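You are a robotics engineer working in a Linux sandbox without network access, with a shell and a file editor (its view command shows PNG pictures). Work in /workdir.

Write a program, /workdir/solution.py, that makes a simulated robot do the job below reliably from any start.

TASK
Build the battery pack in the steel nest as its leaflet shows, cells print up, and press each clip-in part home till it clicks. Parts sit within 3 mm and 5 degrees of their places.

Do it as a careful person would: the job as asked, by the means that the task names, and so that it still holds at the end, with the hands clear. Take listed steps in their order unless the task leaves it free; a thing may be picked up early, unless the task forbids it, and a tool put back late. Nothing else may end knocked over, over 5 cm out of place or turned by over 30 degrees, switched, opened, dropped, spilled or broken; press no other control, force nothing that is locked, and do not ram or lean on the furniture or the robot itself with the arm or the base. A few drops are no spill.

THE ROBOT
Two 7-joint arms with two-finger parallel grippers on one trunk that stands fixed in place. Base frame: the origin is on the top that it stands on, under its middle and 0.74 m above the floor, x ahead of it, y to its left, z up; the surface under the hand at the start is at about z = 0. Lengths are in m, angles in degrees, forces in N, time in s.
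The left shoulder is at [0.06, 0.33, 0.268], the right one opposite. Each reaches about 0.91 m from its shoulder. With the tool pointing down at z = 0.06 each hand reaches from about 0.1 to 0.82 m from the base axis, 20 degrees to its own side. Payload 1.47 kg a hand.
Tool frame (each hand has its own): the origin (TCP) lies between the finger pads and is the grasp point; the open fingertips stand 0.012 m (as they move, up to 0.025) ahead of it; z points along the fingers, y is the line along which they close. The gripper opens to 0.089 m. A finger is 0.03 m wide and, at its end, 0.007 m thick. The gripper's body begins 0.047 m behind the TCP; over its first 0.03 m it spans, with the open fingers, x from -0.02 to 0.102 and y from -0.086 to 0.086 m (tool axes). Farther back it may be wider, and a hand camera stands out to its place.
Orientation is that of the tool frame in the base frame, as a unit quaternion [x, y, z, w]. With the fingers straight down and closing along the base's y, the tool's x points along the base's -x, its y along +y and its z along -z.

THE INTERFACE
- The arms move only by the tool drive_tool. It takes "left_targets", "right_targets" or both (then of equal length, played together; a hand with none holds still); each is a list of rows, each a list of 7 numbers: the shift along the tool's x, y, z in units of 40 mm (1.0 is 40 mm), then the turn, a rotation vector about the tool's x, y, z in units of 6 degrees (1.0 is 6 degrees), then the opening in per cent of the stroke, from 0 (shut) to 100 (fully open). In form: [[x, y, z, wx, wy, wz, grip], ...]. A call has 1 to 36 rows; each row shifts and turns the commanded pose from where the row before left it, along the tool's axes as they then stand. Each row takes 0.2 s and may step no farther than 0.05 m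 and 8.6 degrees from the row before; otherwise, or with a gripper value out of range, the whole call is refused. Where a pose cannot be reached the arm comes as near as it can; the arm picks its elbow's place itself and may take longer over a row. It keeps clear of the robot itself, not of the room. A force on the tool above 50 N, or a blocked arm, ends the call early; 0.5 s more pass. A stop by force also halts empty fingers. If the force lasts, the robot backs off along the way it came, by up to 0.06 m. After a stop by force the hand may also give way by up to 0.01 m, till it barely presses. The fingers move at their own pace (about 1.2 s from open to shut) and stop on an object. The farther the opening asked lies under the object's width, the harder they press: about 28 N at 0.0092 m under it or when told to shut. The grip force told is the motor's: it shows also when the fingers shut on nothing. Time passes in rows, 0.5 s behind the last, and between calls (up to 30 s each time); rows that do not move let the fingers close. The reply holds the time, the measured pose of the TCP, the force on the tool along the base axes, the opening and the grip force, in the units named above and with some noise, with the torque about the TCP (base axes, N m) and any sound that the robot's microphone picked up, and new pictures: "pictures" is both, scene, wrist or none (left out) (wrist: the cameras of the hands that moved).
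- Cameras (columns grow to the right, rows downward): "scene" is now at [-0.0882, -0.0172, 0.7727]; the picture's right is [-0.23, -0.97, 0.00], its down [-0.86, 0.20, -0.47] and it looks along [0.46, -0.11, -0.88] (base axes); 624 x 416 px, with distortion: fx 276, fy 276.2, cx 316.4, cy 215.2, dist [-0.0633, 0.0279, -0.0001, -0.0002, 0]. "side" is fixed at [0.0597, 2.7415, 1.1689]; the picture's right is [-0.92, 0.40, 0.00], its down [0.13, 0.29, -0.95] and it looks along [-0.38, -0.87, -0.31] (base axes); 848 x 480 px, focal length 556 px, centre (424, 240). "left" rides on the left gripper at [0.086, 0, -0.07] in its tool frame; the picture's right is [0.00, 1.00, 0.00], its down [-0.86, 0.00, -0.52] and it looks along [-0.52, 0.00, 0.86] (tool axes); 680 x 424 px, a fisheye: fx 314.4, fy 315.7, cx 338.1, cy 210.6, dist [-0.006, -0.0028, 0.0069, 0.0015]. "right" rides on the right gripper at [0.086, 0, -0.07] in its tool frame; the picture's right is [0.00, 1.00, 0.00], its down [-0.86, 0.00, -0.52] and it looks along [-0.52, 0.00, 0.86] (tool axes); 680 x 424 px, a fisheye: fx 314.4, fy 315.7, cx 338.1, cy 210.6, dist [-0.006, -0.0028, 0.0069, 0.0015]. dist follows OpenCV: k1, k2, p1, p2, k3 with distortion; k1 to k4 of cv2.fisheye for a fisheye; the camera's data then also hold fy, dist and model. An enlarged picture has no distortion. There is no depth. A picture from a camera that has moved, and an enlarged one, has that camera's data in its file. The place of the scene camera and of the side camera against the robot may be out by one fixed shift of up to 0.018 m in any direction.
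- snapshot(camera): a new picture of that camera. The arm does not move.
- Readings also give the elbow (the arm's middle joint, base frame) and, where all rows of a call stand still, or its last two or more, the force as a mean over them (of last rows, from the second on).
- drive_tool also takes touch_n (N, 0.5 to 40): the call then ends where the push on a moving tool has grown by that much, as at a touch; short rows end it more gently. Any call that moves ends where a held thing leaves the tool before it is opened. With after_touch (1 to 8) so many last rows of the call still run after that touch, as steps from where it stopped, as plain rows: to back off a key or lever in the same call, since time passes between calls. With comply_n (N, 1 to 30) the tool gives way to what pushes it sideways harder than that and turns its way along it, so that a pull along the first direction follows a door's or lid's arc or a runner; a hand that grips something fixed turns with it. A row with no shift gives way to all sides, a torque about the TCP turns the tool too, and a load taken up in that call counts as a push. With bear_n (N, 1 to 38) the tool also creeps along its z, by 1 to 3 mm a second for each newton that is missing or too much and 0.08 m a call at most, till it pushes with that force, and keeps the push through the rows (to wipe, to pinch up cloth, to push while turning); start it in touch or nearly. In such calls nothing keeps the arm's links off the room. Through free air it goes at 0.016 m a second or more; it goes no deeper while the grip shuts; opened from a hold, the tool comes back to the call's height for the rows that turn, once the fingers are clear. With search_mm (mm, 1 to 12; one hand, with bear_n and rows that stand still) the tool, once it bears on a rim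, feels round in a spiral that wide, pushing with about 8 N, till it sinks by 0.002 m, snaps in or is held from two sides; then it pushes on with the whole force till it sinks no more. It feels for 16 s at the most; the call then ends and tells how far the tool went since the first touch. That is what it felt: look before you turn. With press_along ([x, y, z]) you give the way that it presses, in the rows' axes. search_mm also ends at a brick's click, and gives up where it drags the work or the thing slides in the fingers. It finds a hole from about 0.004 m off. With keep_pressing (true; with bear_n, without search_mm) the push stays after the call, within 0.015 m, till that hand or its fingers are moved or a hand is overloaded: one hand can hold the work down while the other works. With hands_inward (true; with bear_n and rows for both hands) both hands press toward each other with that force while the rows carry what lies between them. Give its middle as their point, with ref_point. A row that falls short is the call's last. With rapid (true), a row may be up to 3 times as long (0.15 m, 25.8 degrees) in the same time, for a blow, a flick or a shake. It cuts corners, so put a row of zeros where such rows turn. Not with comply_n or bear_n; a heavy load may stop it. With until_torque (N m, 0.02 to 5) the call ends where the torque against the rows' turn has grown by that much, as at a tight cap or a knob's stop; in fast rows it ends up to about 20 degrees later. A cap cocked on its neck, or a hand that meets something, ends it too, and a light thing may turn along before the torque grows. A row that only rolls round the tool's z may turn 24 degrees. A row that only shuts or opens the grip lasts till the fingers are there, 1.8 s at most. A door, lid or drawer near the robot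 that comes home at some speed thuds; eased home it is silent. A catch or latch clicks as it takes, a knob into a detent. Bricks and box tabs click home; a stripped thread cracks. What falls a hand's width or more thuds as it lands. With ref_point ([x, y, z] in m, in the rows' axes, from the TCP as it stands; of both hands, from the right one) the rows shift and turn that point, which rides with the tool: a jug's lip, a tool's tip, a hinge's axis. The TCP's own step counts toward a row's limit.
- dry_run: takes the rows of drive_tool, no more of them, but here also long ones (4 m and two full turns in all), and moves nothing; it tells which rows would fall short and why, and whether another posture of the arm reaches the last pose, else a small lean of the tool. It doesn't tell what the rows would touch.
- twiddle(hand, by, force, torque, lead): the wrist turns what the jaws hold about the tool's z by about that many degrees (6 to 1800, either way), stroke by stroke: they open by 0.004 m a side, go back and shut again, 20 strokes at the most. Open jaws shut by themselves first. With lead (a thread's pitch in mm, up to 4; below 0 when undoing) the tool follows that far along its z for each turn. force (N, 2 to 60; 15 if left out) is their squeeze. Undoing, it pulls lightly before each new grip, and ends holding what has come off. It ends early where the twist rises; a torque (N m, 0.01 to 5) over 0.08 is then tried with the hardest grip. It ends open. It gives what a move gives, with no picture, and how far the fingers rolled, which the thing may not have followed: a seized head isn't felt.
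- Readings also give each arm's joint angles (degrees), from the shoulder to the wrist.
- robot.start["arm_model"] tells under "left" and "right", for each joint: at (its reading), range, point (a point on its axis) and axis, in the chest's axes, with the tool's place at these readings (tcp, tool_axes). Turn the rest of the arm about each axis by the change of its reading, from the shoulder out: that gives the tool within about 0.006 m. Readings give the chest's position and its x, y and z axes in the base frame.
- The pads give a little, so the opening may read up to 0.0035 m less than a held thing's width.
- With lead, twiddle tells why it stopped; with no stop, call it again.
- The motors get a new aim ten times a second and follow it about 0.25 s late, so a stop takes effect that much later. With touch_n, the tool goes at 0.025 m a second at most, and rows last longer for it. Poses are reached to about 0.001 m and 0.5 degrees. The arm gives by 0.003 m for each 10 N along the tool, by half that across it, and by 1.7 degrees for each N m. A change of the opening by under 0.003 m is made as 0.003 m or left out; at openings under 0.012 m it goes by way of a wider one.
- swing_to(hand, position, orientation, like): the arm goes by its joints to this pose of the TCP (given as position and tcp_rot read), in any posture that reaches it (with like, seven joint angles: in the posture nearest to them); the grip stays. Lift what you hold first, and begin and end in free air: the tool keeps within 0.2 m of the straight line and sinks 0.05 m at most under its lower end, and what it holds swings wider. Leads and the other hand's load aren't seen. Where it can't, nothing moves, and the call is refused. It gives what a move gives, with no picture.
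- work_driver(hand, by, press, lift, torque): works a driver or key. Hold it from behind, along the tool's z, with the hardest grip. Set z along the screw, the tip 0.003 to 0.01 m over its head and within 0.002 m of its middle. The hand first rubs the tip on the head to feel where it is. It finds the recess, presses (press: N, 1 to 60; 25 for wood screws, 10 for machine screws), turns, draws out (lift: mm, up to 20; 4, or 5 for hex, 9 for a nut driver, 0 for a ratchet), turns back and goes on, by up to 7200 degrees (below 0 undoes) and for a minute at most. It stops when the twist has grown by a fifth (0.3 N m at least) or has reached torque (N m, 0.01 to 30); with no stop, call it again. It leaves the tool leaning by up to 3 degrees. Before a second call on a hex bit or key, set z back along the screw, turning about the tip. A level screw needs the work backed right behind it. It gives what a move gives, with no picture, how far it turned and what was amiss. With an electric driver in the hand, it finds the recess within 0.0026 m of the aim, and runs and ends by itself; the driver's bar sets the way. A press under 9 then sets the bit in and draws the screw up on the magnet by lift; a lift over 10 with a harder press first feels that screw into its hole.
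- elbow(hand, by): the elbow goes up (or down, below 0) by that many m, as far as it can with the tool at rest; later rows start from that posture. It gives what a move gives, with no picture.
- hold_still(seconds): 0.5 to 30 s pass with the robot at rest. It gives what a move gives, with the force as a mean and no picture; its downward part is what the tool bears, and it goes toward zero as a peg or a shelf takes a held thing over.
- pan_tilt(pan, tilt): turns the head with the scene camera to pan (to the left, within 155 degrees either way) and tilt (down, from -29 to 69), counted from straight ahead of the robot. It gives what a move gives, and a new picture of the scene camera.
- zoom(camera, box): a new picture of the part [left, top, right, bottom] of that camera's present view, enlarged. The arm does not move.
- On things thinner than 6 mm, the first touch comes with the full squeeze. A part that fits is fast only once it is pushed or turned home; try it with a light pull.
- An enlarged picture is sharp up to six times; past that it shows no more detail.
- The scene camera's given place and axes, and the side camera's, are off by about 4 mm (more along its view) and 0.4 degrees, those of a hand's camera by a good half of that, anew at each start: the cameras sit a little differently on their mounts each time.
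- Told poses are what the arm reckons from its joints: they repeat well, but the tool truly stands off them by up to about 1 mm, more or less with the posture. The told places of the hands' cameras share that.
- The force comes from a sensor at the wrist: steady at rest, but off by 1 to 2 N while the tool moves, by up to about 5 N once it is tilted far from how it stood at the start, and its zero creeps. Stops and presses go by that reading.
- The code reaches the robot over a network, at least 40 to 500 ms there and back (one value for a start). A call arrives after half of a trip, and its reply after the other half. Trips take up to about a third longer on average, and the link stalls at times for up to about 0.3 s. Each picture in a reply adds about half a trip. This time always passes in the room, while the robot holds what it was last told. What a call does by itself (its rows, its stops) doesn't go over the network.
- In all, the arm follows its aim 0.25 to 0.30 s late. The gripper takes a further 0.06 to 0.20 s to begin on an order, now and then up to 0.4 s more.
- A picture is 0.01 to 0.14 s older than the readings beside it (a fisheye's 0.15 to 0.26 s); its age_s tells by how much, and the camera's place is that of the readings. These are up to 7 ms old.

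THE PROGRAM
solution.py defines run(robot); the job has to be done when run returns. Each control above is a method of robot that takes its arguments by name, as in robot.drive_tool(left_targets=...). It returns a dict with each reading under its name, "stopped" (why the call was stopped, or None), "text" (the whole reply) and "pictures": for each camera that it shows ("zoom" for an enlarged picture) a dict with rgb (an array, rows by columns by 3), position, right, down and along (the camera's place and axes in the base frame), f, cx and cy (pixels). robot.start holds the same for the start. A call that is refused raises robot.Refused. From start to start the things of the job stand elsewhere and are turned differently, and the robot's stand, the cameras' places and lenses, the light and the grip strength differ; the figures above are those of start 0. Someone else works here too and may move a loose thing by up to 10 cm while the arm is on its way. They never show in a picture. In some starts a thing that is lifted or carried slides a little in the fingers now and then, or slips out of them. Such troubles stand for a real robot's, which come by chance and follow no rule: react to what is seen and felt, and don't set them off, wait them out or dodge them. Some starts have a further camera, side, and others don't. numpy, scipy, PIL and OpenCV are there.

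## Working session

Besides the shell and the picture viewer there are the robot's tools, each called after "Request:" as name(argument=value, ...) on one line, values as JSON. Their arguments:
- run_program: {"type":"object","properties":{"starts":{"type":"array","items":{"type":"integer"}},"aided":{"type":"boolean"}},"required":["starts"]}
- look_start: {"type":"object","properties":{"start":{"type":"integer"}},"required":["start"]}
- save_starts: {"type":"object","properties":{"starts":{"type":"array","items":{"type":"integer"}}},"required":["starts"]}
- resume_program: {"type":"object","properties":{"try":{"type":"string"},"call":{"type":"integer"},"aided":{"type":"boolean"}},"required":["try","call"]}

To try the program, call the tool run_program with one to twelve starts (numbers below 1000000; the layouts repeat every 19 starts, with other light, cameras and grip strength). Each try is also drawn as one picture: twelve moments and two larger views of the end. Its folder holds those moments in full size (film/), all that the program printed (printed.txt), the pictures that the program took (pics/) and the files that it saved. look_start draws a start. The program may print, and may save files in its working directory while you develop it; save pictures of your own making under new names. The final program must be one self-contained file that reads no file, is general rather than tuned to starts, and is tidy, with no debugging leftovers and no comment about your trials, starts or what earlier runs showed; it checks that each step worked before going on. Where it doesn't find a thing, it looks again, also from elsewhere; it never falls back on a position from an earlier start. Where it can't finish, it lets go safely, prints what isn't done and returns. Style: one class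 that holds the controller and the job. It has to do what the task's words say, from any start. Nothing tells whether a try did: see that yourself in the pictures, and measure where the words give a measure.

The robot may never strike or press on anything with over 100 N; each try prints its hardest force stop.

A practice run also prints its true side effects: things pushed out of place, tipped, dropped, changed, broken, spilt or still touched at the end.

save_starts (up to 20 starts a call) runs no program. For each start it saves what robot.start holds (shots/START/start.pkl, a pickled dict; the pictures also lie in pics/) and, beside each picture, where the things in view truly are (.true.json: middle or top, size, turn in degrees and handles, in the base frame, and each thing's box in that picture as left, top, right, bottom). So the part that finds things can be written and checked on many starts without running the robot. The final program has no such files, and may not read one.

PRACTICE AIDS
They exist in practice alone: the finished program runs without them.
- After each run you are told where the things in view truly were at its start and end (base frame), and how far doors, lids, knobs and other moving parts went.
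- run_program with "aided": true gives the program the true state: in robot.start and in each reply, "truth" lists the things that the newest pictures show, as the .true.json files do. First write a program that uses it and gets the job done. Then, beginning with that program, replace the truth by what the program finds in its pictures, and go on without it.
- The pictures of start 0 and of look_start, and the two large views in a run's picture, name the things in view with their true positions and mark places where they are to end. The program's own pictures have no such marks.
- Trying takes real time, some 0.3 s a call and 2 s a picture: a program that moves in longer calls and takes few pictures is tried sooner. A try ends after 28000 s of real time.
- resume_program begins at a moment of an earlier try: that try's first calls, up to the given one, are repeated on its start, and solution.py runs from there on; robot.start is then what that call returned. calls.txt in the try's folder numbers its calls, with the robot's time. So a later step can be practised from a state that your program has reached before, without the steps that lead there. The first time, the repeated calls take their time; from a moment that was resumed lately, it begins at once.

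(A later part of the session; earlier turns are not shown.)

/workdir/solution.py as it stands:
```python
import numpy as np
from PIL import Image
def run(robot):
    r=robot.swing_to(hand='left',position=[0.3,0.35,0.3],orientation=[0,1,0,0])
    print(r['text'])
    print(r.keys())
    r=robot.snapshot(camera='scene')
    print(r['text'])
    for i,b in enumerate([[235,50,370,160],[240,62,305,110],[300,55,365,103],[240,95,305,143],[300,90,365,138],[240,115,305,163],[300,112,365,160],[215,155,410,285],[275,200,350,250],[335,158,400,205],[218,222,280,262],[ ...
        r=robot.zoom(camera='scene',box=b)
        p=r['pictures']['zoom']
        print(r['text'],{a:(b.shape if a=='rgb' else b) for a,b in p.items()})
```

Request:
run_program(starts=[0], aided=true)

```text
start 0: the program ran to its end; ended at 8 s after 14 calls; force stops 0; side effects: none; picture: runs/002_start0/film.png
truly, at the start (base frame, m): pack chassis middle [0.26, 0.115, 0.023], turned -90.0 degrees; pack cell middle [0.242, -0.384, 0.009], turned -169.0 degrees; spacer pad middle [0.379, -0.159, 0.01], turned -165.0 degrees; pack cell middle [0.299, -0.241, 0.013], turned -90.0 degrees; protection board middle [0.447, -0.24, 0.021], turned -90.0 degrees; tab bridge middle [0.127, -0.209, 0.005], turned 111.0 degrees; terminal block middle [0.324, -0.327, 0.014], turned 154.0 degrees; fuse middle [0.411, -0.355, 0.011], turned -96.0 degrees; pack cover middle [0.437, 0.092, 0.023], turned 149.0 degrees; terminal cap middle [0.447, -0.315, 0.014], turned 17.0 degrees; pack kit board middle [0.335, -0.08, 0.008], turned -90.0 degrees; assembly nest middle [0.27, -0.08, 0.018], turned -90.0 degrees; new anvil middle [0.365, 0.25, 0.019], turned -90.0 degrees; anvil holder middle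 [0.365, 0.25, 0.005], turned -90.0 degrees; pack leaflet middle [0.643, -0.128, 0.133], turned -86.0 degrees; work t-shirt middle [0.134, -0.544, 0.046], its own corners (two of the hem, then the upper outer ends) [[0.092, -0.641, 0.002], [0.11, -0.61, 0.002], [0.174, -0.641, 0.031], [0.16, -0.639, 0.004]], the middle of its top edge [0.156, -0.485, 0.079], 12% lying open
truly, at the end (base frame, m): pack chassis middle [0.26, 0.115, 0.023], turned -90.0 degrees; pack cell middle [0.242, -0.384, 0.009], turned -169.0 degrees; spacer pad middle [0.379, -0.159, 0.01], turned -165.0 degrees; pack cell middle [0.299, -0.241, 0.013], turned -90.0 degrees; protection board middle [0.447, -0.24, 0.021], turned -90.0 degrees; tab bridge middle [0.127, -0.209, 0.005], turned 111.0 degrees; terminal block middle [0.324, -0.327, 0.014], turned 154.0 degrees; fuse middle [0.411, -0.355, 0.011], turned -96.0 degrees; pack cover middle [0.437, 0.092, 0.023], turned 149.0 degrees; terminal cap middle [0.447, -0.315, 0.014], turned 17.0 degrees; stop bar middle [0.293, 0.4, 0.096], turned -90.0 degrees; upper die shoe middle [0.287, 0.4, 0.073], turned -90.0 degrees; knurled nut middle [0.242, 0.4, 0.055], turned -90.0 degrees; keeper plate middle [0.259, 0.4, 0.044], turned -90.0 degrees; new anvil middle [0.365, 0.25, 0.019], turned -90.0 degrees; anvil holder middle [0.365, 0.25, 0.005], turned -90.0 degrees
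cy': 1020.5, 'age_s': 0.045, 'rgb': (414, 624, 3)}
8.38 times; it has an f, cx and cy of its own {'position': array([-0.0882, -0.0172,  0.7727]), 'right': array([-0.232 , -0.9727,  0.    ]), 'down': array([-0.8564,  0.2043, -0.4742]), 'along': array([ 0.4612, -0.11  , -0.8804]), 'f': 2313.6, 'cx': 174.8, 'cy': 1063.6, 'age_s': 0.047, 'rgb': (414, 624, 3)}
8.44 times; it has an f, cx and cy of its own {'position': array([-0.0882, -0.0172,  0.7727]), 'right': array([-0.232 , -0.9727,  0.    ]), 'down': array([-0.8564,  0.2043, -0.4742]), 'along': array([ 0.4612, -0.11  , -0.8804]), 'f': 2329.9, 'cx': 686.5, 'cy': 855.4, 'age_s': 0.043, 'rgb': (414, 624, 3)}
8.47 times; it has an f, cx and cy of its own {'position': array([-0.0882, -0.0172,  0.7727]), 'right': array([-0.232 , -0.9727,  0.    ]), 'down': array([-0.8564,  0.2043, -0.4742]), 'along': array([ 0.4612, -0.11  , -0.8804]), 'f': 2338.2, 'cx': 174.0, 'cy': 882.5, 'age_s': 0.022, 'rgb': (414, 624, 3)}
3.15 times; it has an f, cx and cy of its own {'position': array([-0.0882, -0.0172,  0.7727]), 'right': array([-0.232 , -0.9727,  0.    ]), 'down': array([-0.8564,  0.2043, -0.4742]), 'along': array([ 0.4612, -0.11  , -0.8804]), 'f': 869.5, 'cx': 324.4, 'cy': 191.3, 'age_s': 0.031, 'rgb': (414, 624, 3)}
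8.27 times; it has an f, cx and cy of its own {'position': array([-0.0882, -0.0172,  0.7727]), 'right': array([-0.232 , -0.9727,  0.    ]), 'down': array([-0.8564,  0.2043, -0.4742]), 'along': array([ 0.4612, -0.11  , -0.8804]), 'f': 2281.7, 'cx': 344.4, 'cy': 125.5, 'age_s': 0.043, 'rgb': (414, 624, 3)}
8.72 times; it has an f, cx and cy of its own {'position': array([-0.0882, -0.0172,  0.7727]), 'right': array([-0.232 , -0.9727,  0.    ]), 'down': array([-0.8564,  0.2043, -0.4742]), 'along': array([ 0.4612, -0.11  , -0.8804]), 'f': 2406.1, 'cx': -137.0, 'cy': 502.6, 'age_s': 0.032, 'rgb': (414, 624, 3)}
9.92 times; it has an f, cx and cy of its own {'position': array([-0.0882, -0.0172,  0.7727]), 'right': array([-0.232 , -0.9727,  0.    ]), 'down': array([-0.8564,  0.2043, -0.4742]), 'along': array([ 0.4612, -0.11  , -0.8804]), 'f': 2737.0, 'cx': 985.1, 'cy': -61.1, 'age_s': 0.021, 'rgb': (414, 624, 3)}
8.73 times; it has an f, cx and cy of its own {'position': array([-0.0882, -0.0172,  0.7727]), 'right': array([-0.232 , -0.9727,  0.    ]), 'down': array([-0.8564,  0.2043, -0.4742]), 'along': array([ 0.4612, -0.11  , -0.8804]), 'f': 2410.5, 'cx': 886.7, 'cy': 415.3, 'age_s': 0.034, 'rgb': (414, 624, 3)}
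```

```bash
cd /workdir; ls runs runs/002_start0 runs/002_start0/pics; cat runs/002_start0/calls.txt; head -c 3000 runs/002_start0/printed.txt; python3 -c "
import pickle
for s in range(19):
    d=pickle.load(open(f'shots/{s}/start.pkl','rb'))
    print(s,d.get('head pan, tilt'),d['left_position'],d['right_position'],d['left_tcp_rot'],d['chest position'])
    for c,p in d['pictures'].items(): print('   ',c,p['rgb'].shape,p['position'],p['f'],p.get('model'),p.get('dist'))
"
```

```text
runs:
002_start0

runs/002_start0:
calls.txt
film
film.png
pics
printed.txt
solution.py

runs/002_start0/pics:
000_left.json
000_left.png
000_right.json
000_right.png
000_scene.json
000_scene.png
000_side.json
000_side.png
002_scene.json
002_scene.png
003_zoom.json
003_zoom.png
004_zoom.json
004_zoom.png
005_zoom.json
005_zoom.png
006_zoom.json
006_zoom.png
007_zoom.json
007_zoom.png
008_zoom.json
008_zoom.png
009_zoom.json
009_zoom.png
010_zoom.json
010_zoom.png
011_zoom.json
011_zoom.png
012_zoom.json
012_zoom.png
013_zoom.json
013_zoom.png
014_zoom.json
014_zoom.png
1 2.0 s swing_to
2 2.3 s snapshot
3 2.7 s zoom
4 3.1 s zoom
5 3.5 s zoom
6 3.9 s zoom
7 4.4 s zoom
8 4.8 s zoom
9 5.2 s zoom
10 5.6 s zoom
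11 6.1 s zoom
12 6.5 s zoom
13 6.9 s zoom
14 7.2 s zoom
clock: 2.0
left_position: [0.3002, 0.3499, 0.2999]
left_tcp_rot: [0.0, 1.0, -0.003, 0.0]
left_wrist_force: [0.1, 0.2, -0.1]
left_torque: [-0.04, 0.01, 0.0]
left_opening: 0.0888
left_grasp_force: 0.1
left_joint angles: [40.1, -57.1, -27.5, 142.2, -22.6, 91.4, -156.3]
left_elbow: [-0.0929, 0.4911, 0.466]
right_position: [0.4596, -0.4463, 0.257]
right_tcp_rot: [0.0, 1.0, 0.001, 0.0]
right_wrist_force: [0.1, 0.0, 0.2]
right_torque: [0.0, 0.02, 0.0]
right_opening: 0.0888
right_grasp_force: 0.1
right_joint angles: [-73.3, -18.7, 51.2, 123.6, 15.6, 69.2, 150.7]
right_elbow: [0.0808, -0.2581, 0.556]
chest position: [0.0, -0.0001, 0.2681]
chest axes: [[1.0, 0.0001, 0.0], [-0.0001, 1.0, 0.0], [0.0, 0.0, 1.0]]
head pan, tilt: [-13.4, 61.7]
dict_keys(['stopped', 'text', 'clock', 'left_position', 'left_tcp_rot', 'left_wrist_force', 'left_torque', 'left_opening', 'left_grasp_force', 'left_joint angles', 'left_elbow', 'right_position', 'right_tcp_rot', 'right_wrist_force', 'right_torque', 'right_opening', 'right_grasp_force', 'right_joint angles', 'right_elbow', 'chest position', 'chest axes', 'head pan, tilt', 'truth', 'pictures'])
taken
3.64 times; it has an f, cx and cy of its own {'position': array([-0.0882, -0.0172,  0.7727]), 'right': array([-0.232 , -0.9727,  0.    ]), 'down': array([-0.8564,  0.2043, -0.4742]), 'along': array([ 0.4612, -0.11  , -0.8804]), 'f': 1004.8, 'cx': 363.7, 'cy': 615.2, 'age_s': 0.041, 'rgb': (414, 624, 3)}
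8.24 times; it has an f, cx and cy of its own {'position': array([-0.0882, -0.0172,  0.7727]), 'right': array([-0.232 , -0.9727,  0.    ]), 'down': array([-0.8564,  0.2043, -0.4742]), 'along': array([ 0.4612, -0.11  , -0.8804]), 'f': 2273.9, 'cx': 680.6, 'cy': 1287.8, 'age_s': 0.034, 'rgb': (414, 624, 3)}
8.25 times; it has an f, cx and cy of its own {'position': array([-0.0882, -0.0172,  0.7727]), 'right': array([-0.232 , -0.9727,  0.    ]), 'down': array([-0.8564,  0.2043, -0.4742]), 'along': array([ 0.4612, -0.11  , -0.8804]), 'f': 2277.8, 'cx': 175.9, 'cy': 1348.4, 'age_s': 0.033, 'rgb': (414, 624, 3)}
8.37 times; it has an f, cx and cy of its own {'position': array([-0.0882, -0.0172,  0.7727]), 'right': array([-0.232 , -0.9727,  0.    ]), 'down': array([-0.8564,  0.2043, -0.4742]), 'along': array([ 0.4612, -0.11  , -0.8804]), 'f': 2309.6, 'cx': 684.6, 'cy': 1020.5, 'age_s': 0.045, 'rgb': (414, 624, 3)}
8.38 times; it has an f, cx and cy of its own {'position': array([-0.0882, -0.0172,  0.7727]), 'right': array([-0.232 , -0.9727,  0.    ]), 'down': array([-0.8564,  0.2043, -0.4742]), 'along': array([ 0.4612, -0.11  , -0.8804]), 'f': 2313.6, 'cx': 174.8, 'cy': 1063.6, 'age_s': 0.047, 'rgb': (414, 624, 3)}
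8.44 times; it has an f, cx and cy of its own {'position': array([-0.0882, -0.0172,  0.7727]), 'right': array([-0.232 , -0.9727,  0.    ]), 'down': array([-0.8564,  0.2043, -0.4742]), 'along': array([ 0.4612, -0.11  , -0.8804]), 'f': 2329.9, 'cx': 686.5, 'cy': 855.4, 'age_s': 0.043, 'rgb': (414, 624, 3)}
8.47 times; it has0 [-13.4, 61.7] [0.3899, 0.0333, 0.2833] [0.4596, -0.4464, 0.257] [0.0, 1.0, 0.0, 0.0] [0.0, -0.0001, 0.2681]
    scene (416, 624, 3) [-0.0882 -0.0172  0.7727] 276.0 radial [-0.0633  0.0279 -0.0001 -0.0002  0.    ]
    right (424, 680, 3) [ 0.3733 -0.447   0.3264] 314.4 fisheye [-0.006  -0.0028  0.0069  0.0015]
    left (424, 680, 3) [0.3049 0.0334 0.3531] 314.4 fisheye [-0.006  -0.0028  0.0069  0.0015]
    side (480, 848, 3) [0.0597 2.7415 1.1689] 555.9 None None
1 [1.5, 63.6] [0.4633, 0.0081, 0.3067] [0.3563, -0.2959, 0.3399] [-0.001, 1.0, 0.0, 0.001] [0.0001, -0.0001, 0.2681]
    scene (416, 624, 3) [-0.089   0.0019  0.7703] 303.0 radial [-0.0633  0.0279 -0.0001 -0.0002  0.    ]
    right (424, 680, 3) [ 0.27   -0.2949  0.4093] 314.4 fisheye [-0.006  -0.0028  0.0069  0.0015]
    left (424, 680, 3) [0.3773 0.0075 0.3763] 314.4 fisheye [-0.006  -0.0028  0.0069  0.0015]
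    side (480, 848, 3) [0.1192 3.4358 1.5345] 659.4 None None
2 None [0.3858, 0.0648, 0.3157] [0.3743, -0.2717, 0.2954] [0.001, 1.0, -0.001, 0.0] [-0.0, -0.0001, 0.2683]
    scene (416, 624, 3) [0.1715 3.1087 1.1756] 440.0 radial [-0.0633  0.0279 -0.0001 -0.0002  0.    ]
    right (424, 680, 3) [ 0.2881 -0.2724  0.3649] 314.4 fisheye [-0.006  -0.0028  0.0069  0.0015]
    left (424, 680, 3) [0.3007 0.0652 0.3852] 314.4 fisheye [-0.006  -0.0028  0.0069  0.0015]
    side (480, 848, 3) [-0.7522  3.0137  0.7098] 584.8 None None
3 [-21.0, 64.4] [0.4627, -0.0019, 0.3548] [0.3576, -0.4288, 0.3506] [0.0, 1.0, 0.0, -0.001] [0.0, -0.0, 0.268]
    scene (416, 624, 3) [-0.0948 -0.0249  0.7693] 316.4 radial [-0.0633  0.0279 -0.0001 -0.0002  0.    ]
    right (424, 680, 3) [ 0.2727 -0.4286  0.4197] 314.4 fisheye [-0.006  -0.0028  0.0069  0.0015]
    left (424, 680, 3) [ 0.3766 -0.0018  0.4241] 314.4 fisheye [-0.006  -0.0028  0.0069  0.0015]
    side (480, 848, 3) [0.534  2.5981 0.7217] 539.8 None None
4 [-10.2, 64.1] [0.3796, 0.0944, 0.3093] [0.4136, -0.3253, 0.2696] [-0.001, 1.0, 0.0, -0.002] [-0.0001, -0.0001, 0.2679]
    scene (416, 624, 3) [-0.0909 -0.0125  0.7697] 303.7 radial [-0.0633  0.0279 -0.0001 -0.0002  0.    ]
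    right (424, 680, 3) [ 0.3284 -0.3261  0.3386] 314.4 fisheye [-0.006  -0.0028  0.0069  0.0015]
    left (424, 680, 3) [0.2938 0.0947 0.379 ] 314.4 fisheye [-0.006  -0.0028  0.0069  0.0015]
    side (480, 848, 3) [0.5373 2.4795 1.19  ] 548.2 None None
5 [-31.7, 60.3] [0.4629, -0.0034, 0.2816] [0.0688, -0.7303, 0.2693] [0.0, 1.0, 0.0, 0.0] [0.0001, -0.0, 0.2678]
    scene (416, 624, 3) [-0.0955 -0.0399  0.7745] 296.1 radial [-0.0633  0.0279 -0.0001 -0.0002  0.    ]
    right (424, 680, 3) [-0.0176 -0.7308  0.3387] 314.4 fisheye [-0.006  -0.0028  0.0069  0.0015]
    left (424, 680, 3) [ 0.3774 -0.0034  0.3514] 314.4 fisheye [-0.006  -0.0028  0.0069  0.0015]
    side (480, 848, 3) [-0.0156  2.5994  1.0583] 554.9 None None
6 [-18.1, 64.3] [0.3892, -0.0458, 0.3084] [0.1912, -0.7085, 0.2705] [0.0, 1.0, -0.001, 0.0] [-0.0001, -0.0001, 0.2681]
    scene (416, 624, 3) [-0.0936 -0.0218  0.7694] 291.3 radial [-0.0633  0.0279 -0.0001 -0.0002  0.    ]
    right (424, 680, 3) [ 0.1062 -0.709   0.34  ] 314.4 fisheye [-0.006  -0.0028  0.0069  0.0015]
    left (424, 680, 3) [ 0.3034 -0.045   0.3778] 314.4 fisheye [-0.006  -0.0028  0.0069  0.0015]
    side (480, 848, 3) [0.0805 3.0079 1.2571] 640.2 None None
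7 [-17.5, 63.1] [0.3857, 0.069, 0.3107] [0.448, -0.4065, 0.2481] [0.0, 1.0, 0.0, 0.0] [0.0, 0.0001, 0.2681]
    scene (416, 624, 3) [-0.0916 -0.0215  0.7709] 314.5 radial [-0.0633  0.0279 -0.0001 -0.0002  0.    ]
    right (424, 680, 3) [ 0.3628 -0.4075  0.3175] 314.4 fisheye [-0.006  -0.0028  0.0069  0.0015]
    left (424, 680, 3) [0.2999 0.0695 0.3806] 314.4 fisheye [-0.006  -0.0028  0.0069  0.0015]
    side (480, 848, 3) [0.0938 2.8054 0.9759] 555.1 None None
8 [-4.8, 66.7] [0.4511, 0.104, 0.2763] [0.4895, -0.4165, 0.301] [0.0, 1.0, 0.0, 0.0] [0.0001, -0.0001, 0.2679]
    scene (416, 624, 3) [-0.094  -0.0055  0.7666] 253.1 radial [-0.0633  0.0279 -0.0001 -0.0002  0.    ]
    right (424, 680, 3) [ 0.403  -0.4164  0.3706] 314.4 fisheye [-0.006  -0.0028  0.0069  0.0015]
    left (424, 680, 3) [0.3658 0.1038 0.3458] 314.4 fisheye [-0.006  -0.0028  0.0069  0.0015]
    side (480, 848, 3) [-0.6886  2.9717  0.8585] 595.0 None None
9 None [0.3844, -0.0738, 0.3163] [0.0678, -0.7308, 0.3024] [0.0, 1.0, 0.0, 0.0] [0.0, 0.0001, 0.268]
    scene (416, 624, 3) [0.5627 2.1521 1.2257] 380.7 radial [-0.0633  0.0279 -0.0001 -0.0002  0.    ]
    right (424, 680, 3) [-0.0186 -0.7314  0.3712] 314.4 fisheye [-0.006  -0.0028  0.0069  0.0015]
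    left (424, 680, 3) [ 0.2993 -0.0733  0.3858] 314.4 fisheye [-0.006  -0.0028  0.0069  0.0015]
    side (480, 848, 3) [-1.9174 -1.1215  1.2246] 659.4 None None
10 None [0.4499, 0.1084, 0.2654] [0.3735, -0.2733, 0.3472] [-0.001, 1.0, 0.0, 0.0] [-0.0002, 0.0, 0.2681]
    scene (416, 624, 3) [0.6286 2.5279 0.8577] 375.2 radial [-0.0633  0.0279 -0.0001 -0.0002  0.    ]
    right (424, 680, 3) [ 0.2868 -0.2736  0.4164] 314.4 fisheye [-0.006  -0.0028  0.0069  0.0015]
    left (424, 680, 3) [0.3655 0.1081 0.3342] 314.4 fisheye [-0.006  -0.0028  0.0069  0.0015]
    side (480, 848, 3) [-0.978   3.1634  1.3849] 659.4 None None
11 [-10.7, 63.8] [0.4625, -0.0049, 0.2686] [0.3874, -0.4345, 0.3361] [0.0, 1.0, 0.0, 0.0] [-0.0003, 0.0001, 0.268]
    scene (416, 624, 3) [-0.0905 -0.0132  0.7701] 289.9 radial [-0.0633  0.0279 -0.0001 -0.0002  0.    ]
    right (424, 680, 3) [ 0.3016 -0.4337  0.4054] 314.4 fisheye [-0.006  -0.0028  0.0069  0.0015]
    left (424, 680, 3) [ 0.3771 -0.0055  0.3378] 314.4 fisheye [-0.006  -0.0028  0.0069  0.0015]
    side (480, 848, 3) [0.4793 3.0201 0.792 ] 630.5 None None
12 [-22.0, 62.5] [0.3837, 0.0785, 0.3315] [0.4062, -0.3632, 0.295] [0.0, 1.0, 0.0, 0.0] [0.0001, 0.0001, 0.268]
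    scene (416, 624, 3) [-0.0926 -0.0272  0.7717] 345.0 radial [-0.0633  0.0279 -0.0001 -0.0002  0.    ]
    right (424, 680, 3) [ 0.3199 -0.364   0.3641] 314.4 fisheye [-0.006  -0.0028  0.0069  0.0015]
    left (424, 680, 3) [0.2984 0.0788 0.4011] 314.4 fisheye [-0.006  -0.0028  0.0069  0.0015]
    side (480, 848, 3) [0.3474 2.658  1.0896] 551.9 None None
13 [-13.1, 62.2] [0.4607, 0.0441, 0.2283] [0.3612, -0.2889, 0.3482] [-0.001, 1.0, 0.0, 0.0] [-0.0, -0.0001, 0.2679]
    scene (416, 624, 3) [-0.0888 -0.0167  0.7721] 305.0 radial [-0.0633  0.0279 -0.0001 -0.0002  0.    ]
    right (424, 680, 3) [ 0.2765 -0.2884  0.4179] 314.4 fisheye [-0.006  -0.0028  0.0069  0.0015]
    left (424, 680, 3) [0.3747 0.0442 0.2979] 314.4 fisheye [-0.006  -0.0028  0.0069  0.0015]
    side (480, 848, 3) [0.5428 2.5643 0.8772] 518.7 None None
14 [-5.6, 61.6] [0.3875, 0.0595, 0.3073] [0.4822, -0.3815, 0.2552] [-0.001, 1.0, -0.002, 0.001] [0.0002, 0.0, 0.2681]
    scene (416, 624, 3) [-0.0865 -0.0071  0.7727] 327.3 radial [-0.0633  0.0279 -0.0001 -0.0002  0.    ]
    right (424, 680, 3) [ 0.397  -0.3825  0.3243] 314.4 fisheye [-0.006  -0.0028  0.0069  0.0015]
    left (424, 680, 3) [0.3019 0.0601 0.3767] 314.4 fisheye [-0.006  -0.0028  0.0069  0.0015]
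    side (480, 848, 3) [0.3858 2.6334 1.0129] 545.3 None None
15 [-33.1, 60.9] [0.4614, -0.0286, 0.2924] [0.0695, -0.7303, 0.3222] [-0.001, 1.0, 0.0, 0.0] [-0.0001, 0.0001, 0.2681]
    scene (416, 624, 3) [-0.0972 -0.041   0.7737] 331.9 radial [-0.0633  0.0279 -0.0001 -0.0002  0.    ]
    right (424, 680, 3) [-0.0163 -0.7316  0.3912] 314.4 fisheye [-0.006  -0.0028  0.0069  0.0015]
    left (424, 680, 3) [ 0.376  -0.0283  0.362 ] 314.4 fisheye [-0.006  -0.0028  0.0069  0.0015]
    side (480, 848, 3) [0.6027 2.3295 0.7664] 519.9 None None
16 [2.0, 63.2] [0.4631, -0.0063, 0.2999] [0.3692, -0.3574, 0.3106] [0.001, 1.0, 0.001, 0.001] [-0.0001, -0.0, 0.268]
    scene (416, 624, 3) [-0.0884  0.0024  0.7709] 252.5 radial [-0.0633  0.0279 -0.0001 -0.0002  0.    ]
    right (424, 680, 3) [ 0.2845 -0.357   0.38  ] 314.4 fisheye [-0.006  -0.0028  0.0069  0.0015]
    left (424, 680, 3) [ 0.3767 -0.0066  0.3694] 314.4 fisheye [-0.006  -0.0028  0.0069  0.0015]
    side (480, 848, 3) [0.531  2.5136 1.1085] 540.5 None None
17 [-23.7, 63.4] [0.4625, -0.0066, 0.2564] [0.0688, -0.7309, 0.2594] [0.0, 1.0, 0.0, 0.0] [0.0001, -0.0001, 0.2679]
    scene (416, 624, 3) [-0.0947 -0.0286  0.7705] 313.8 radial [-0.0633  0.0279 -0.0001 -0.0002  0.    ]
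    right (424, 680, 3) [-0.0167 -0.7323  0.3282] 314.4 fisheye [-0.006  -0.0028  0.0069  0.0015]
    left (424, 680, 3) [ 0.3767 -0.0062  0.326 ] 314.4 fisheye [-0.006  -0.0028  0.0069  0.0015]
    side (480, 848, 3) [0.3761 2.4852 1.1237] 539.3 None None
18 [-32.1, 58.7] [0.4614, -0.0368, 0.2281] [0.0683, -0.7306, 0.3156] [0.0, 1.0, 0.0, 0.0] [0.0003, -0.0002, 0.268]
    scene (416, 624, 3) [-0.0939 -0.0416  0.7766] 294.5 radial [-0.0633  0.0279 -0.0001 -0.0002  0.    ]
    right (424, 680, 3) [-0.0167 -0.7314  0.3847] 314.4 fisheye [-0.006  -0.0028  0.0069  0.0015]
    left (424, 680, 3) [ 0.3755 -0.0362  0.2978] 314.4 fisheye [-0.006  -0.0028  0.0069  0.0015]
    side (480, 848, 3) [0.4039 2.4133 1.0237] 552.7 None None
```

```bash
cd /workdir; cat > dev/mont.py <<'E'
import sys
from PIL import Image
out=sys.argv[1]; n=int(sys.argv[2]); fs=sys.argv[3:]
ims=[Image.open(f).convert('RGB') for f in fs]
w=max(i.width for i in ims); h=max(i.height for i in ims)
W=Image.new('RGB',(w*n,h*((len(ims)+n-1)//n)))
for k,i in enumerate(ims): W.paste(i,((k%n)*w,(k//n)*h))
W.save(out)
E
python3 dev/mont.py dev/a.png 2 runs/002_start0/pics/00[4-9]_zoom.png; python3 dev/mont.py dev/b.png 2 runs/002_start0/pics/003_zoom.png runs/002_start0/pics/01[0-4]_zoom.png
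```

```text
(no output)
```

View /workdir/dev/a.png

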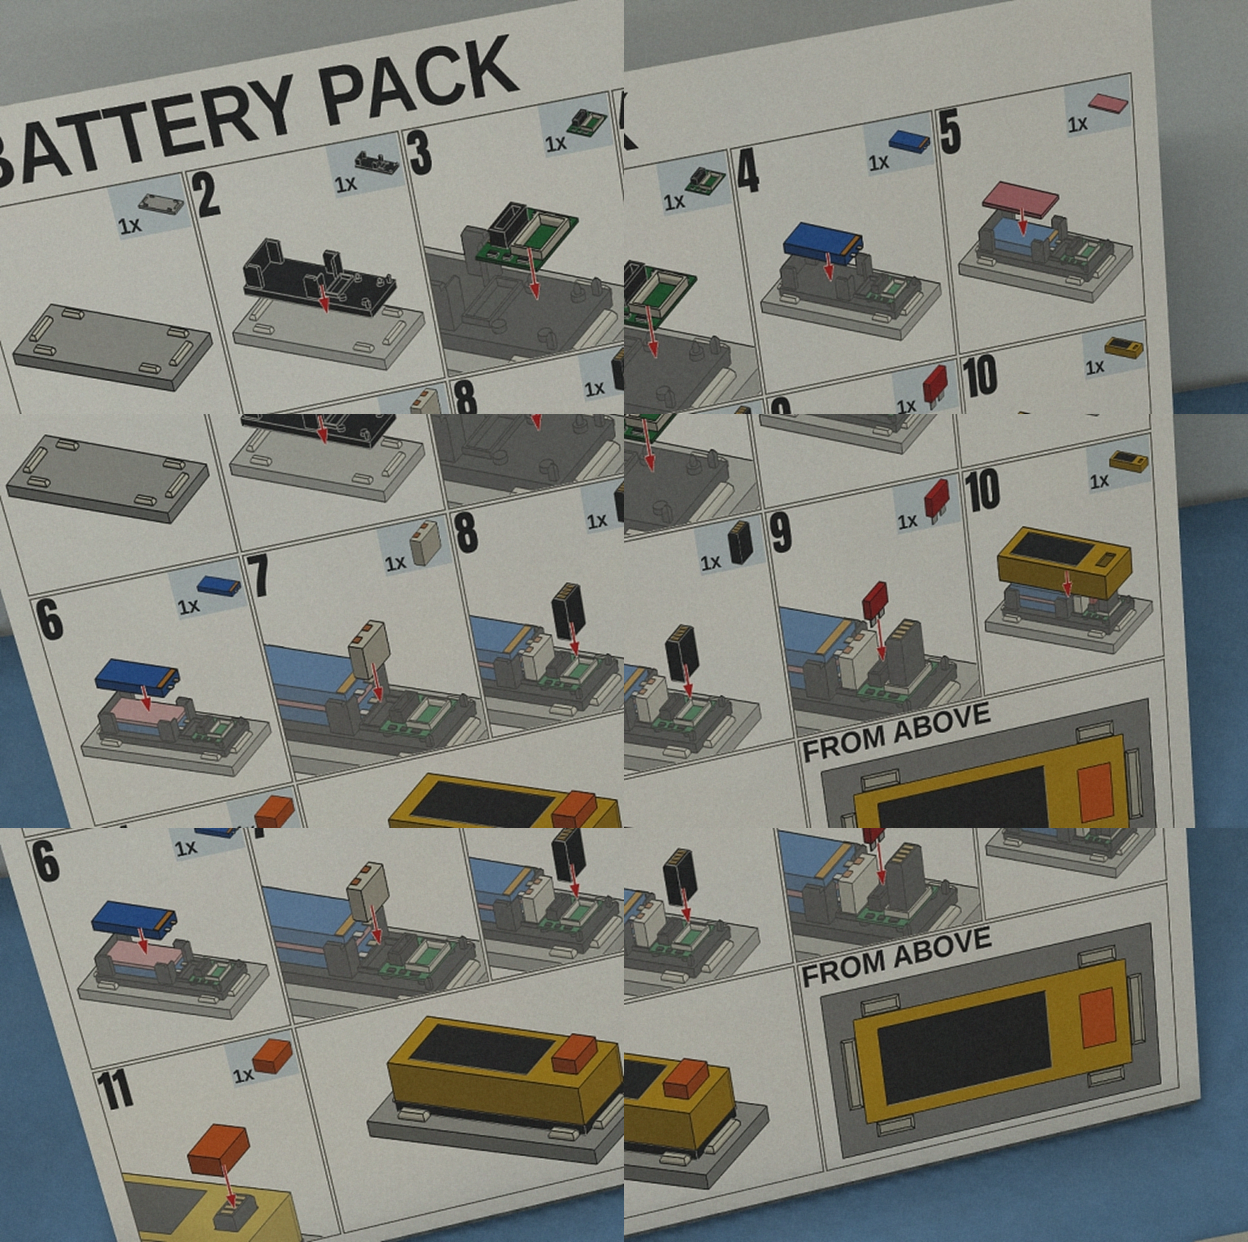

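View /workdir/dev/b.png

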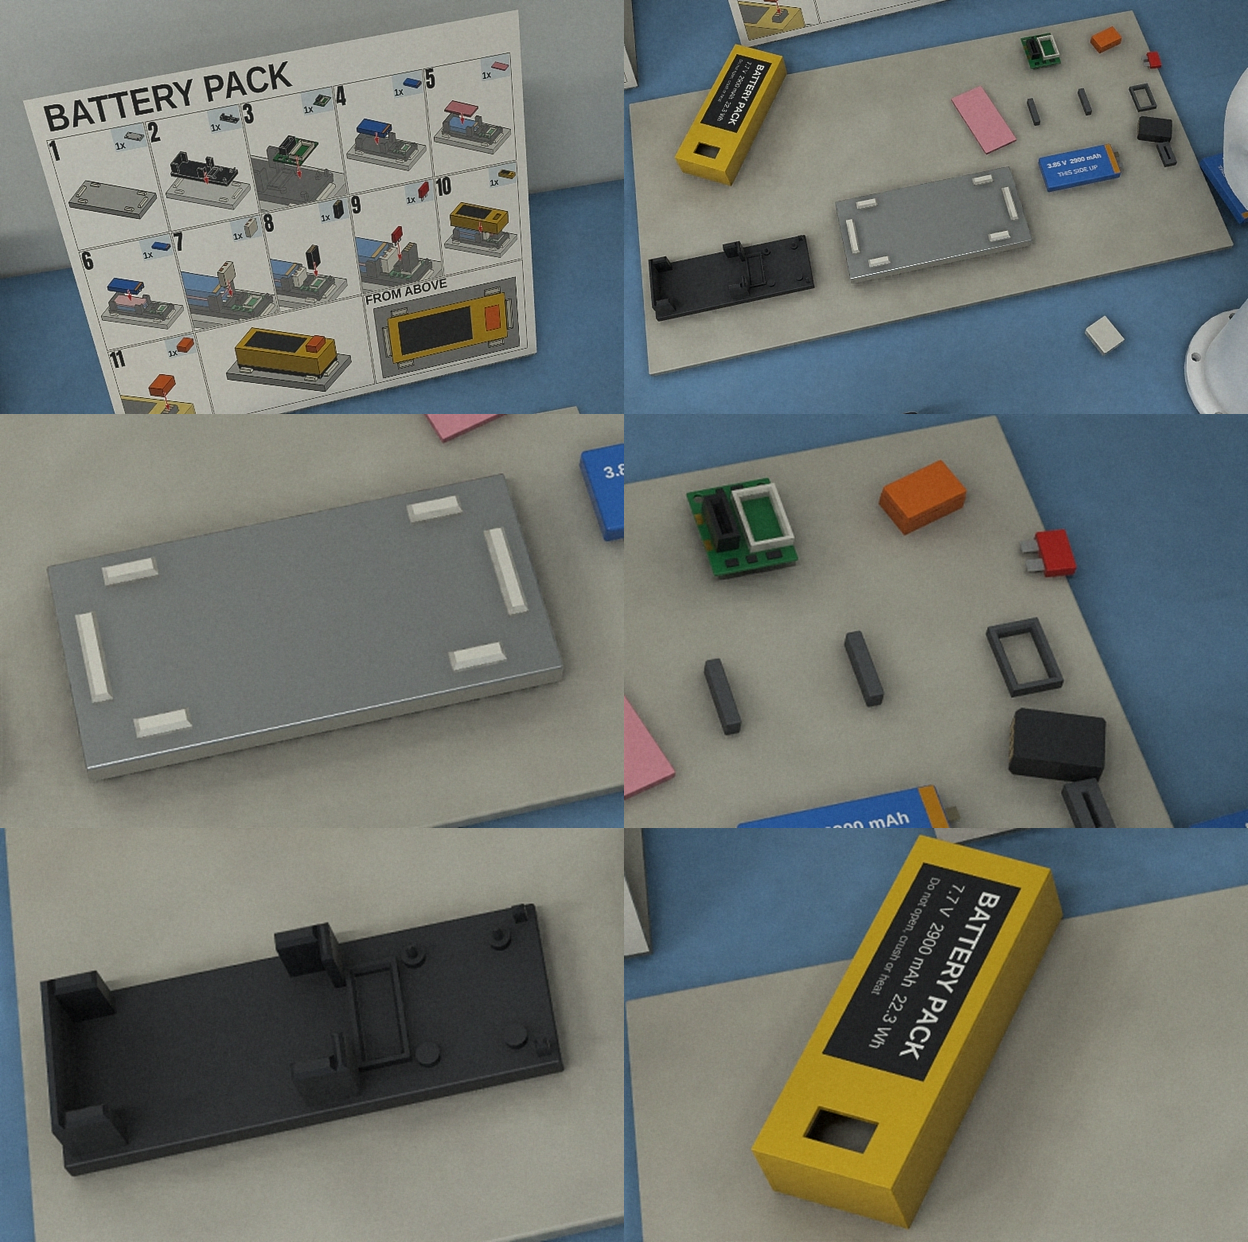

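View /workdir/runs/002_start0/film.png

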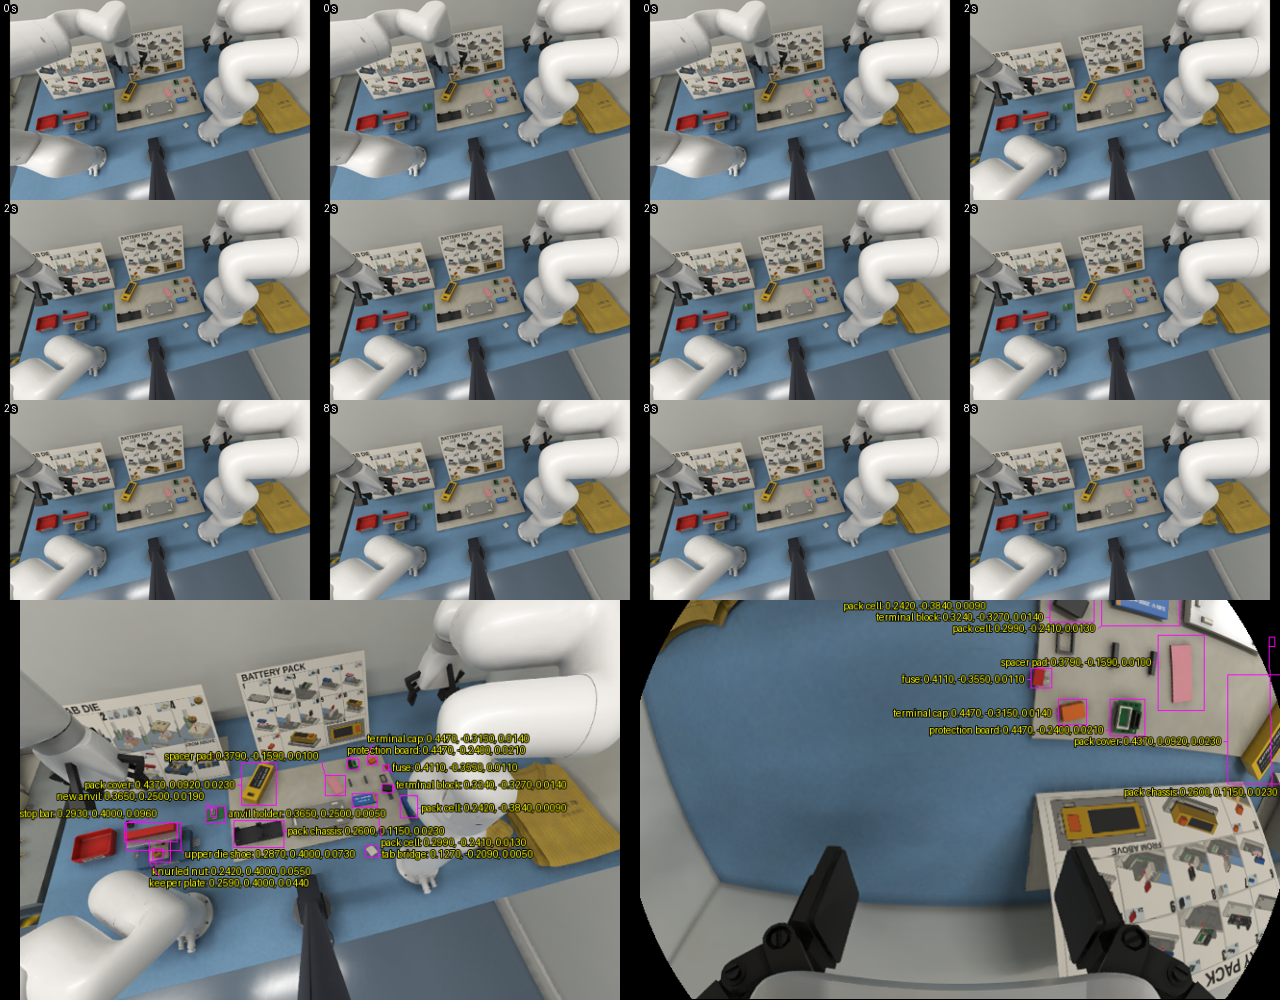

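```bash
cd /workdir; python3 -c "
import pickle,numpy as np
d=pickle.load(open('shots/0/start.pkl','rb'))
from PIL import Image
ims=[Image.open(f'shots/{s}/pics/000_{c}.png') for s,c in [(0,'right'),(9,'right'),(9,'left'),(5,'left'),(2,'left'),(10,'right')]]
W=Image.new('RGB',(680*2,424*3))
for k,i in enumerate(ims): W.paste(i,((k%2)*680,(k//2)*424))
W.save('dev/a.png')
"; ls runs/002_start0/film
```

```text
00_0s.png
01_0s.png
02_0s.png
03_2s.png
04_2s.png
05_2s.png
06_2s.png
07_2s.png
08_2s.png
09_8s.png
10_8s.png
11_8s.png
```

View /workdir/dev/a.png

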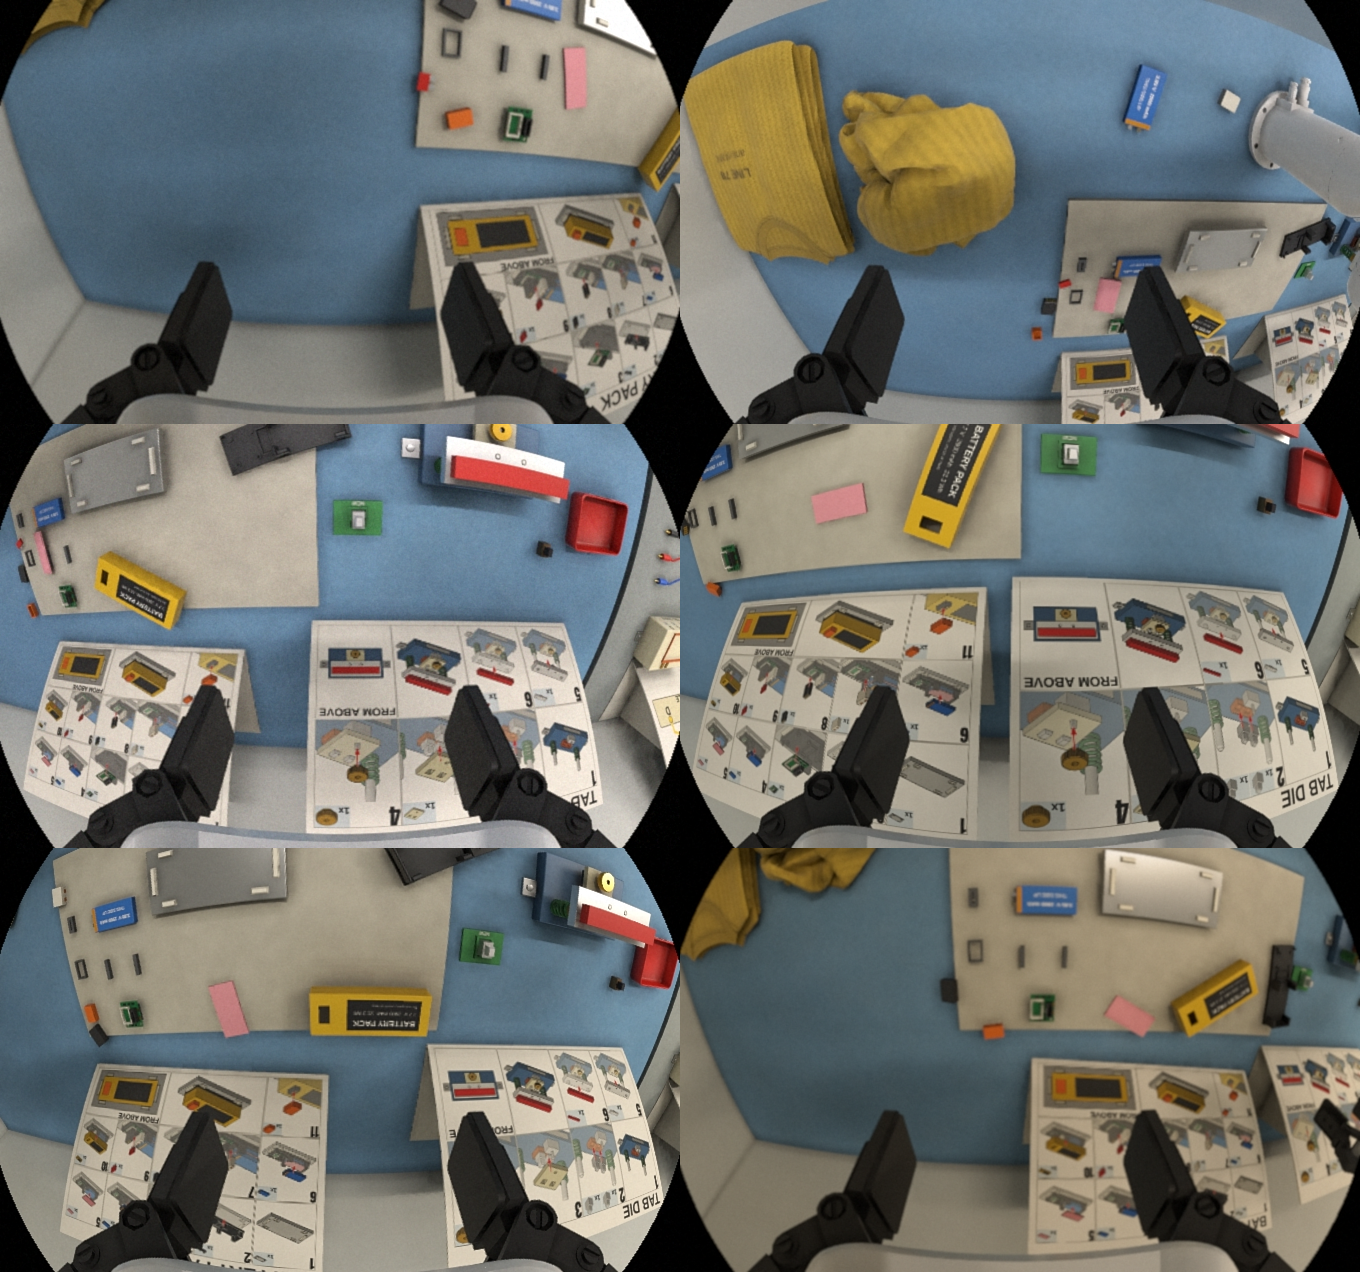

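```bash
cd /workdir; cat > dev/base0.py <<'E'
import numpy as np, pickle, os, time
from scipy.spatial.transform import Rotation as Rot
def pose(p,R):
    T=np.eye(4);T[:3,:3]=R;T[:3,3]=p;return T
def rz(a): return Rot.from_euler('z',a,degrees=True).as_matrix()
def ry(a): return Rot.from_euler('y',a,degrees=True).as_matrix()
def rx(a): return Rot.from_euler('x',a,degrees=True).as_matrix()
DOWN=np.diag([-1.,1,-1])
def project(p,X):
    R=np.array([p['right'],p['down'],p['along']]);c=(np.atleast_2d(X)-p['position'])@R.T
    if p.get('model')=='fisheye':
        r=np.hypot(c[:,0],c[:,1]);t=np.arctan2(r,c[:,2]);k=p['dist']
        td=t*(1+k[0]*t**2+k[1]*t**4+k[2]*t**6+k[3]*t**8);s=td/np.maximum(r,1e-9)
        return np.c_[p['f']*c[:,0]*s+p['cx'],p['fy']*c[:,1]*s+p['cy']]
    return np.c_[p['f']*c[:,0]/c[:,2]+p['cx'],p['f']*c[:,1]/c[:,2]+p['cy']]
class B:
    def __init__(s,robot):
        s.r=robot;s.last=robot.start;s.grip={'left':100,'right':100};s.log=[]
    def T(s,h): return pose(s.last[h+'_position'],Rot.from_quat(s.last[h+'_tcp_rot']).as_matrix())
    def take(s,r):
        if 'left_position' in r: s.last=r
        return r
    def rows(s,A,Bt,g,step=0.04,turn=8):
        rv=Rot.from_matrix(A[:3,:3].T@Bt[:3,:3]).as_rotvec();d=Bt[:3,3]-A[:3,3]
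        n=int(max(1,np.ceil(np.linalg.norm(d)/step),np.ceil(np.degrees(np.linalg.norm(rv))/turn)))
        out=[];R=A[:3,:3]
        for i in range(n):
            out.append([*(R.T@d/n/0.04),*(np.degrees(rv)/n/6),g]);R=R@Rot.from_rotvec(rv/n).as_matrix()
        return [[float(v) for v in r] for r in out]
    def move(s,h,T,g=None,step=0.04,**kw):
        if g is not None: s.grip[h]=g
        rows=s.rows(s.T(h),T,s.grip[h],step)
        for i in range(0,len(rows),36): r=s.take(s.r.drive_tool(**{h+'_targets':rows[i:i+36]},**kw))
        return r
    def swing(s,h,T,**kw):
        return s.take(s.r.swing_to(hand=h,position=T[:3,3].tolist(),orientation=Rot.from_matrix(T[:3,:3]).as_quat().tolist(),**kw))
    def viewpose(s,X,yaw,tilt,dist):
        R=rz(yaw)@ry(tilt)@DOWN
        along=R@np.array([-0.517,0,0.856]);cam=np.array(X)-along*dist
        return pose(cam-R@np.array([0.086,0,-0.07]),R)
    def shot(s,h,X,half,tag=''):
        T=s.T(h);R=T[:3,:3]
        p=dict(position=T[:3,3]+R@[0.086,0,-0.07],right=R@[0,1,0],down=R@[-0.856,0,-0.517],along=R@[-0.517,0,0.856],f=314.4,fy=315.7,cx=338.1,cy=210.6,dist=[-0.006,-0.0028,0.0069,0.0015],model='fisheye')
        u,v=project(p,X)[0];w=half/np.linalg.norm(np.array(X)-p['position'])*314;hh=w*424/680
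        r=s.r.zoom(camera=h,box=[float(max(0,u-w)),float(max(0,v-hh)),float(min(680,u+w)),float(min(424,v+hh))])
        z=r['pictures']['zoom'];s.log.append(dict(tag=tag,hand=h,T=T,pic=z,X=X,opening=s.last[h+'_opening'],q=s.last[h+'_joint angles']));return r
    def save(s): pickle.dump(s.log,open('log.pkl','wb'))
E
cat dev/base0.py > solution.py; cat >> solution.py <<'E'
def run(robot):
    print(os.getcwd())
    b=B(robot)
    tr={}
    for t in robot.start['truth']: tr[t['name']]=t
    b.swing('left',pose([0.3,0.35,0.3],DOWN))
    for name,h,half,dist in [('protection board','right',0.045,0.15),('fuse','right',0.03,0.15),('terminal block','right',0.04,0.15),('terminal cap','right',0.035,0.15),('assembly nest','right',0.12,0.2)]:
        X=tr[name]['centre']
        for yaw,tilt in [(0,15),(0,-15),(90,-15),(-90,-15),(180,-10)]:
            if name=='assembly nest' and yaw==180: continue
            if yaw==180 and X[0]>0.42: yaw,tilt=(135,0)
            T=b.viewpose(X,yaw,tilt,dist)
            up=b.T(h);up[2,3]=max(0.15,up[2,3]);b.move(h,up)
            U=T.copy();U[2,3]=0.16
            try: r=b.swing(h,U)
            except robot.Refused as e: print('refused',name,yaw,e);continue
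            r=b.move(h,T)
            print(name,yaw,tilt,np.round((b.T(h)[:3,3]-T[:3,3])*1000,1),r['stopped'],r[h+'_joint angles'],r['clock'])
            r=b.shot(h,X,half,f'{name} {yaw} {tilt}')
    print(r['text'],r.keys(),{a:(v.shape if a=='rgb' else v) for a,v in r['pictures']['zoom'].items()})
    b.save()
E
```

```text
(no output)
```

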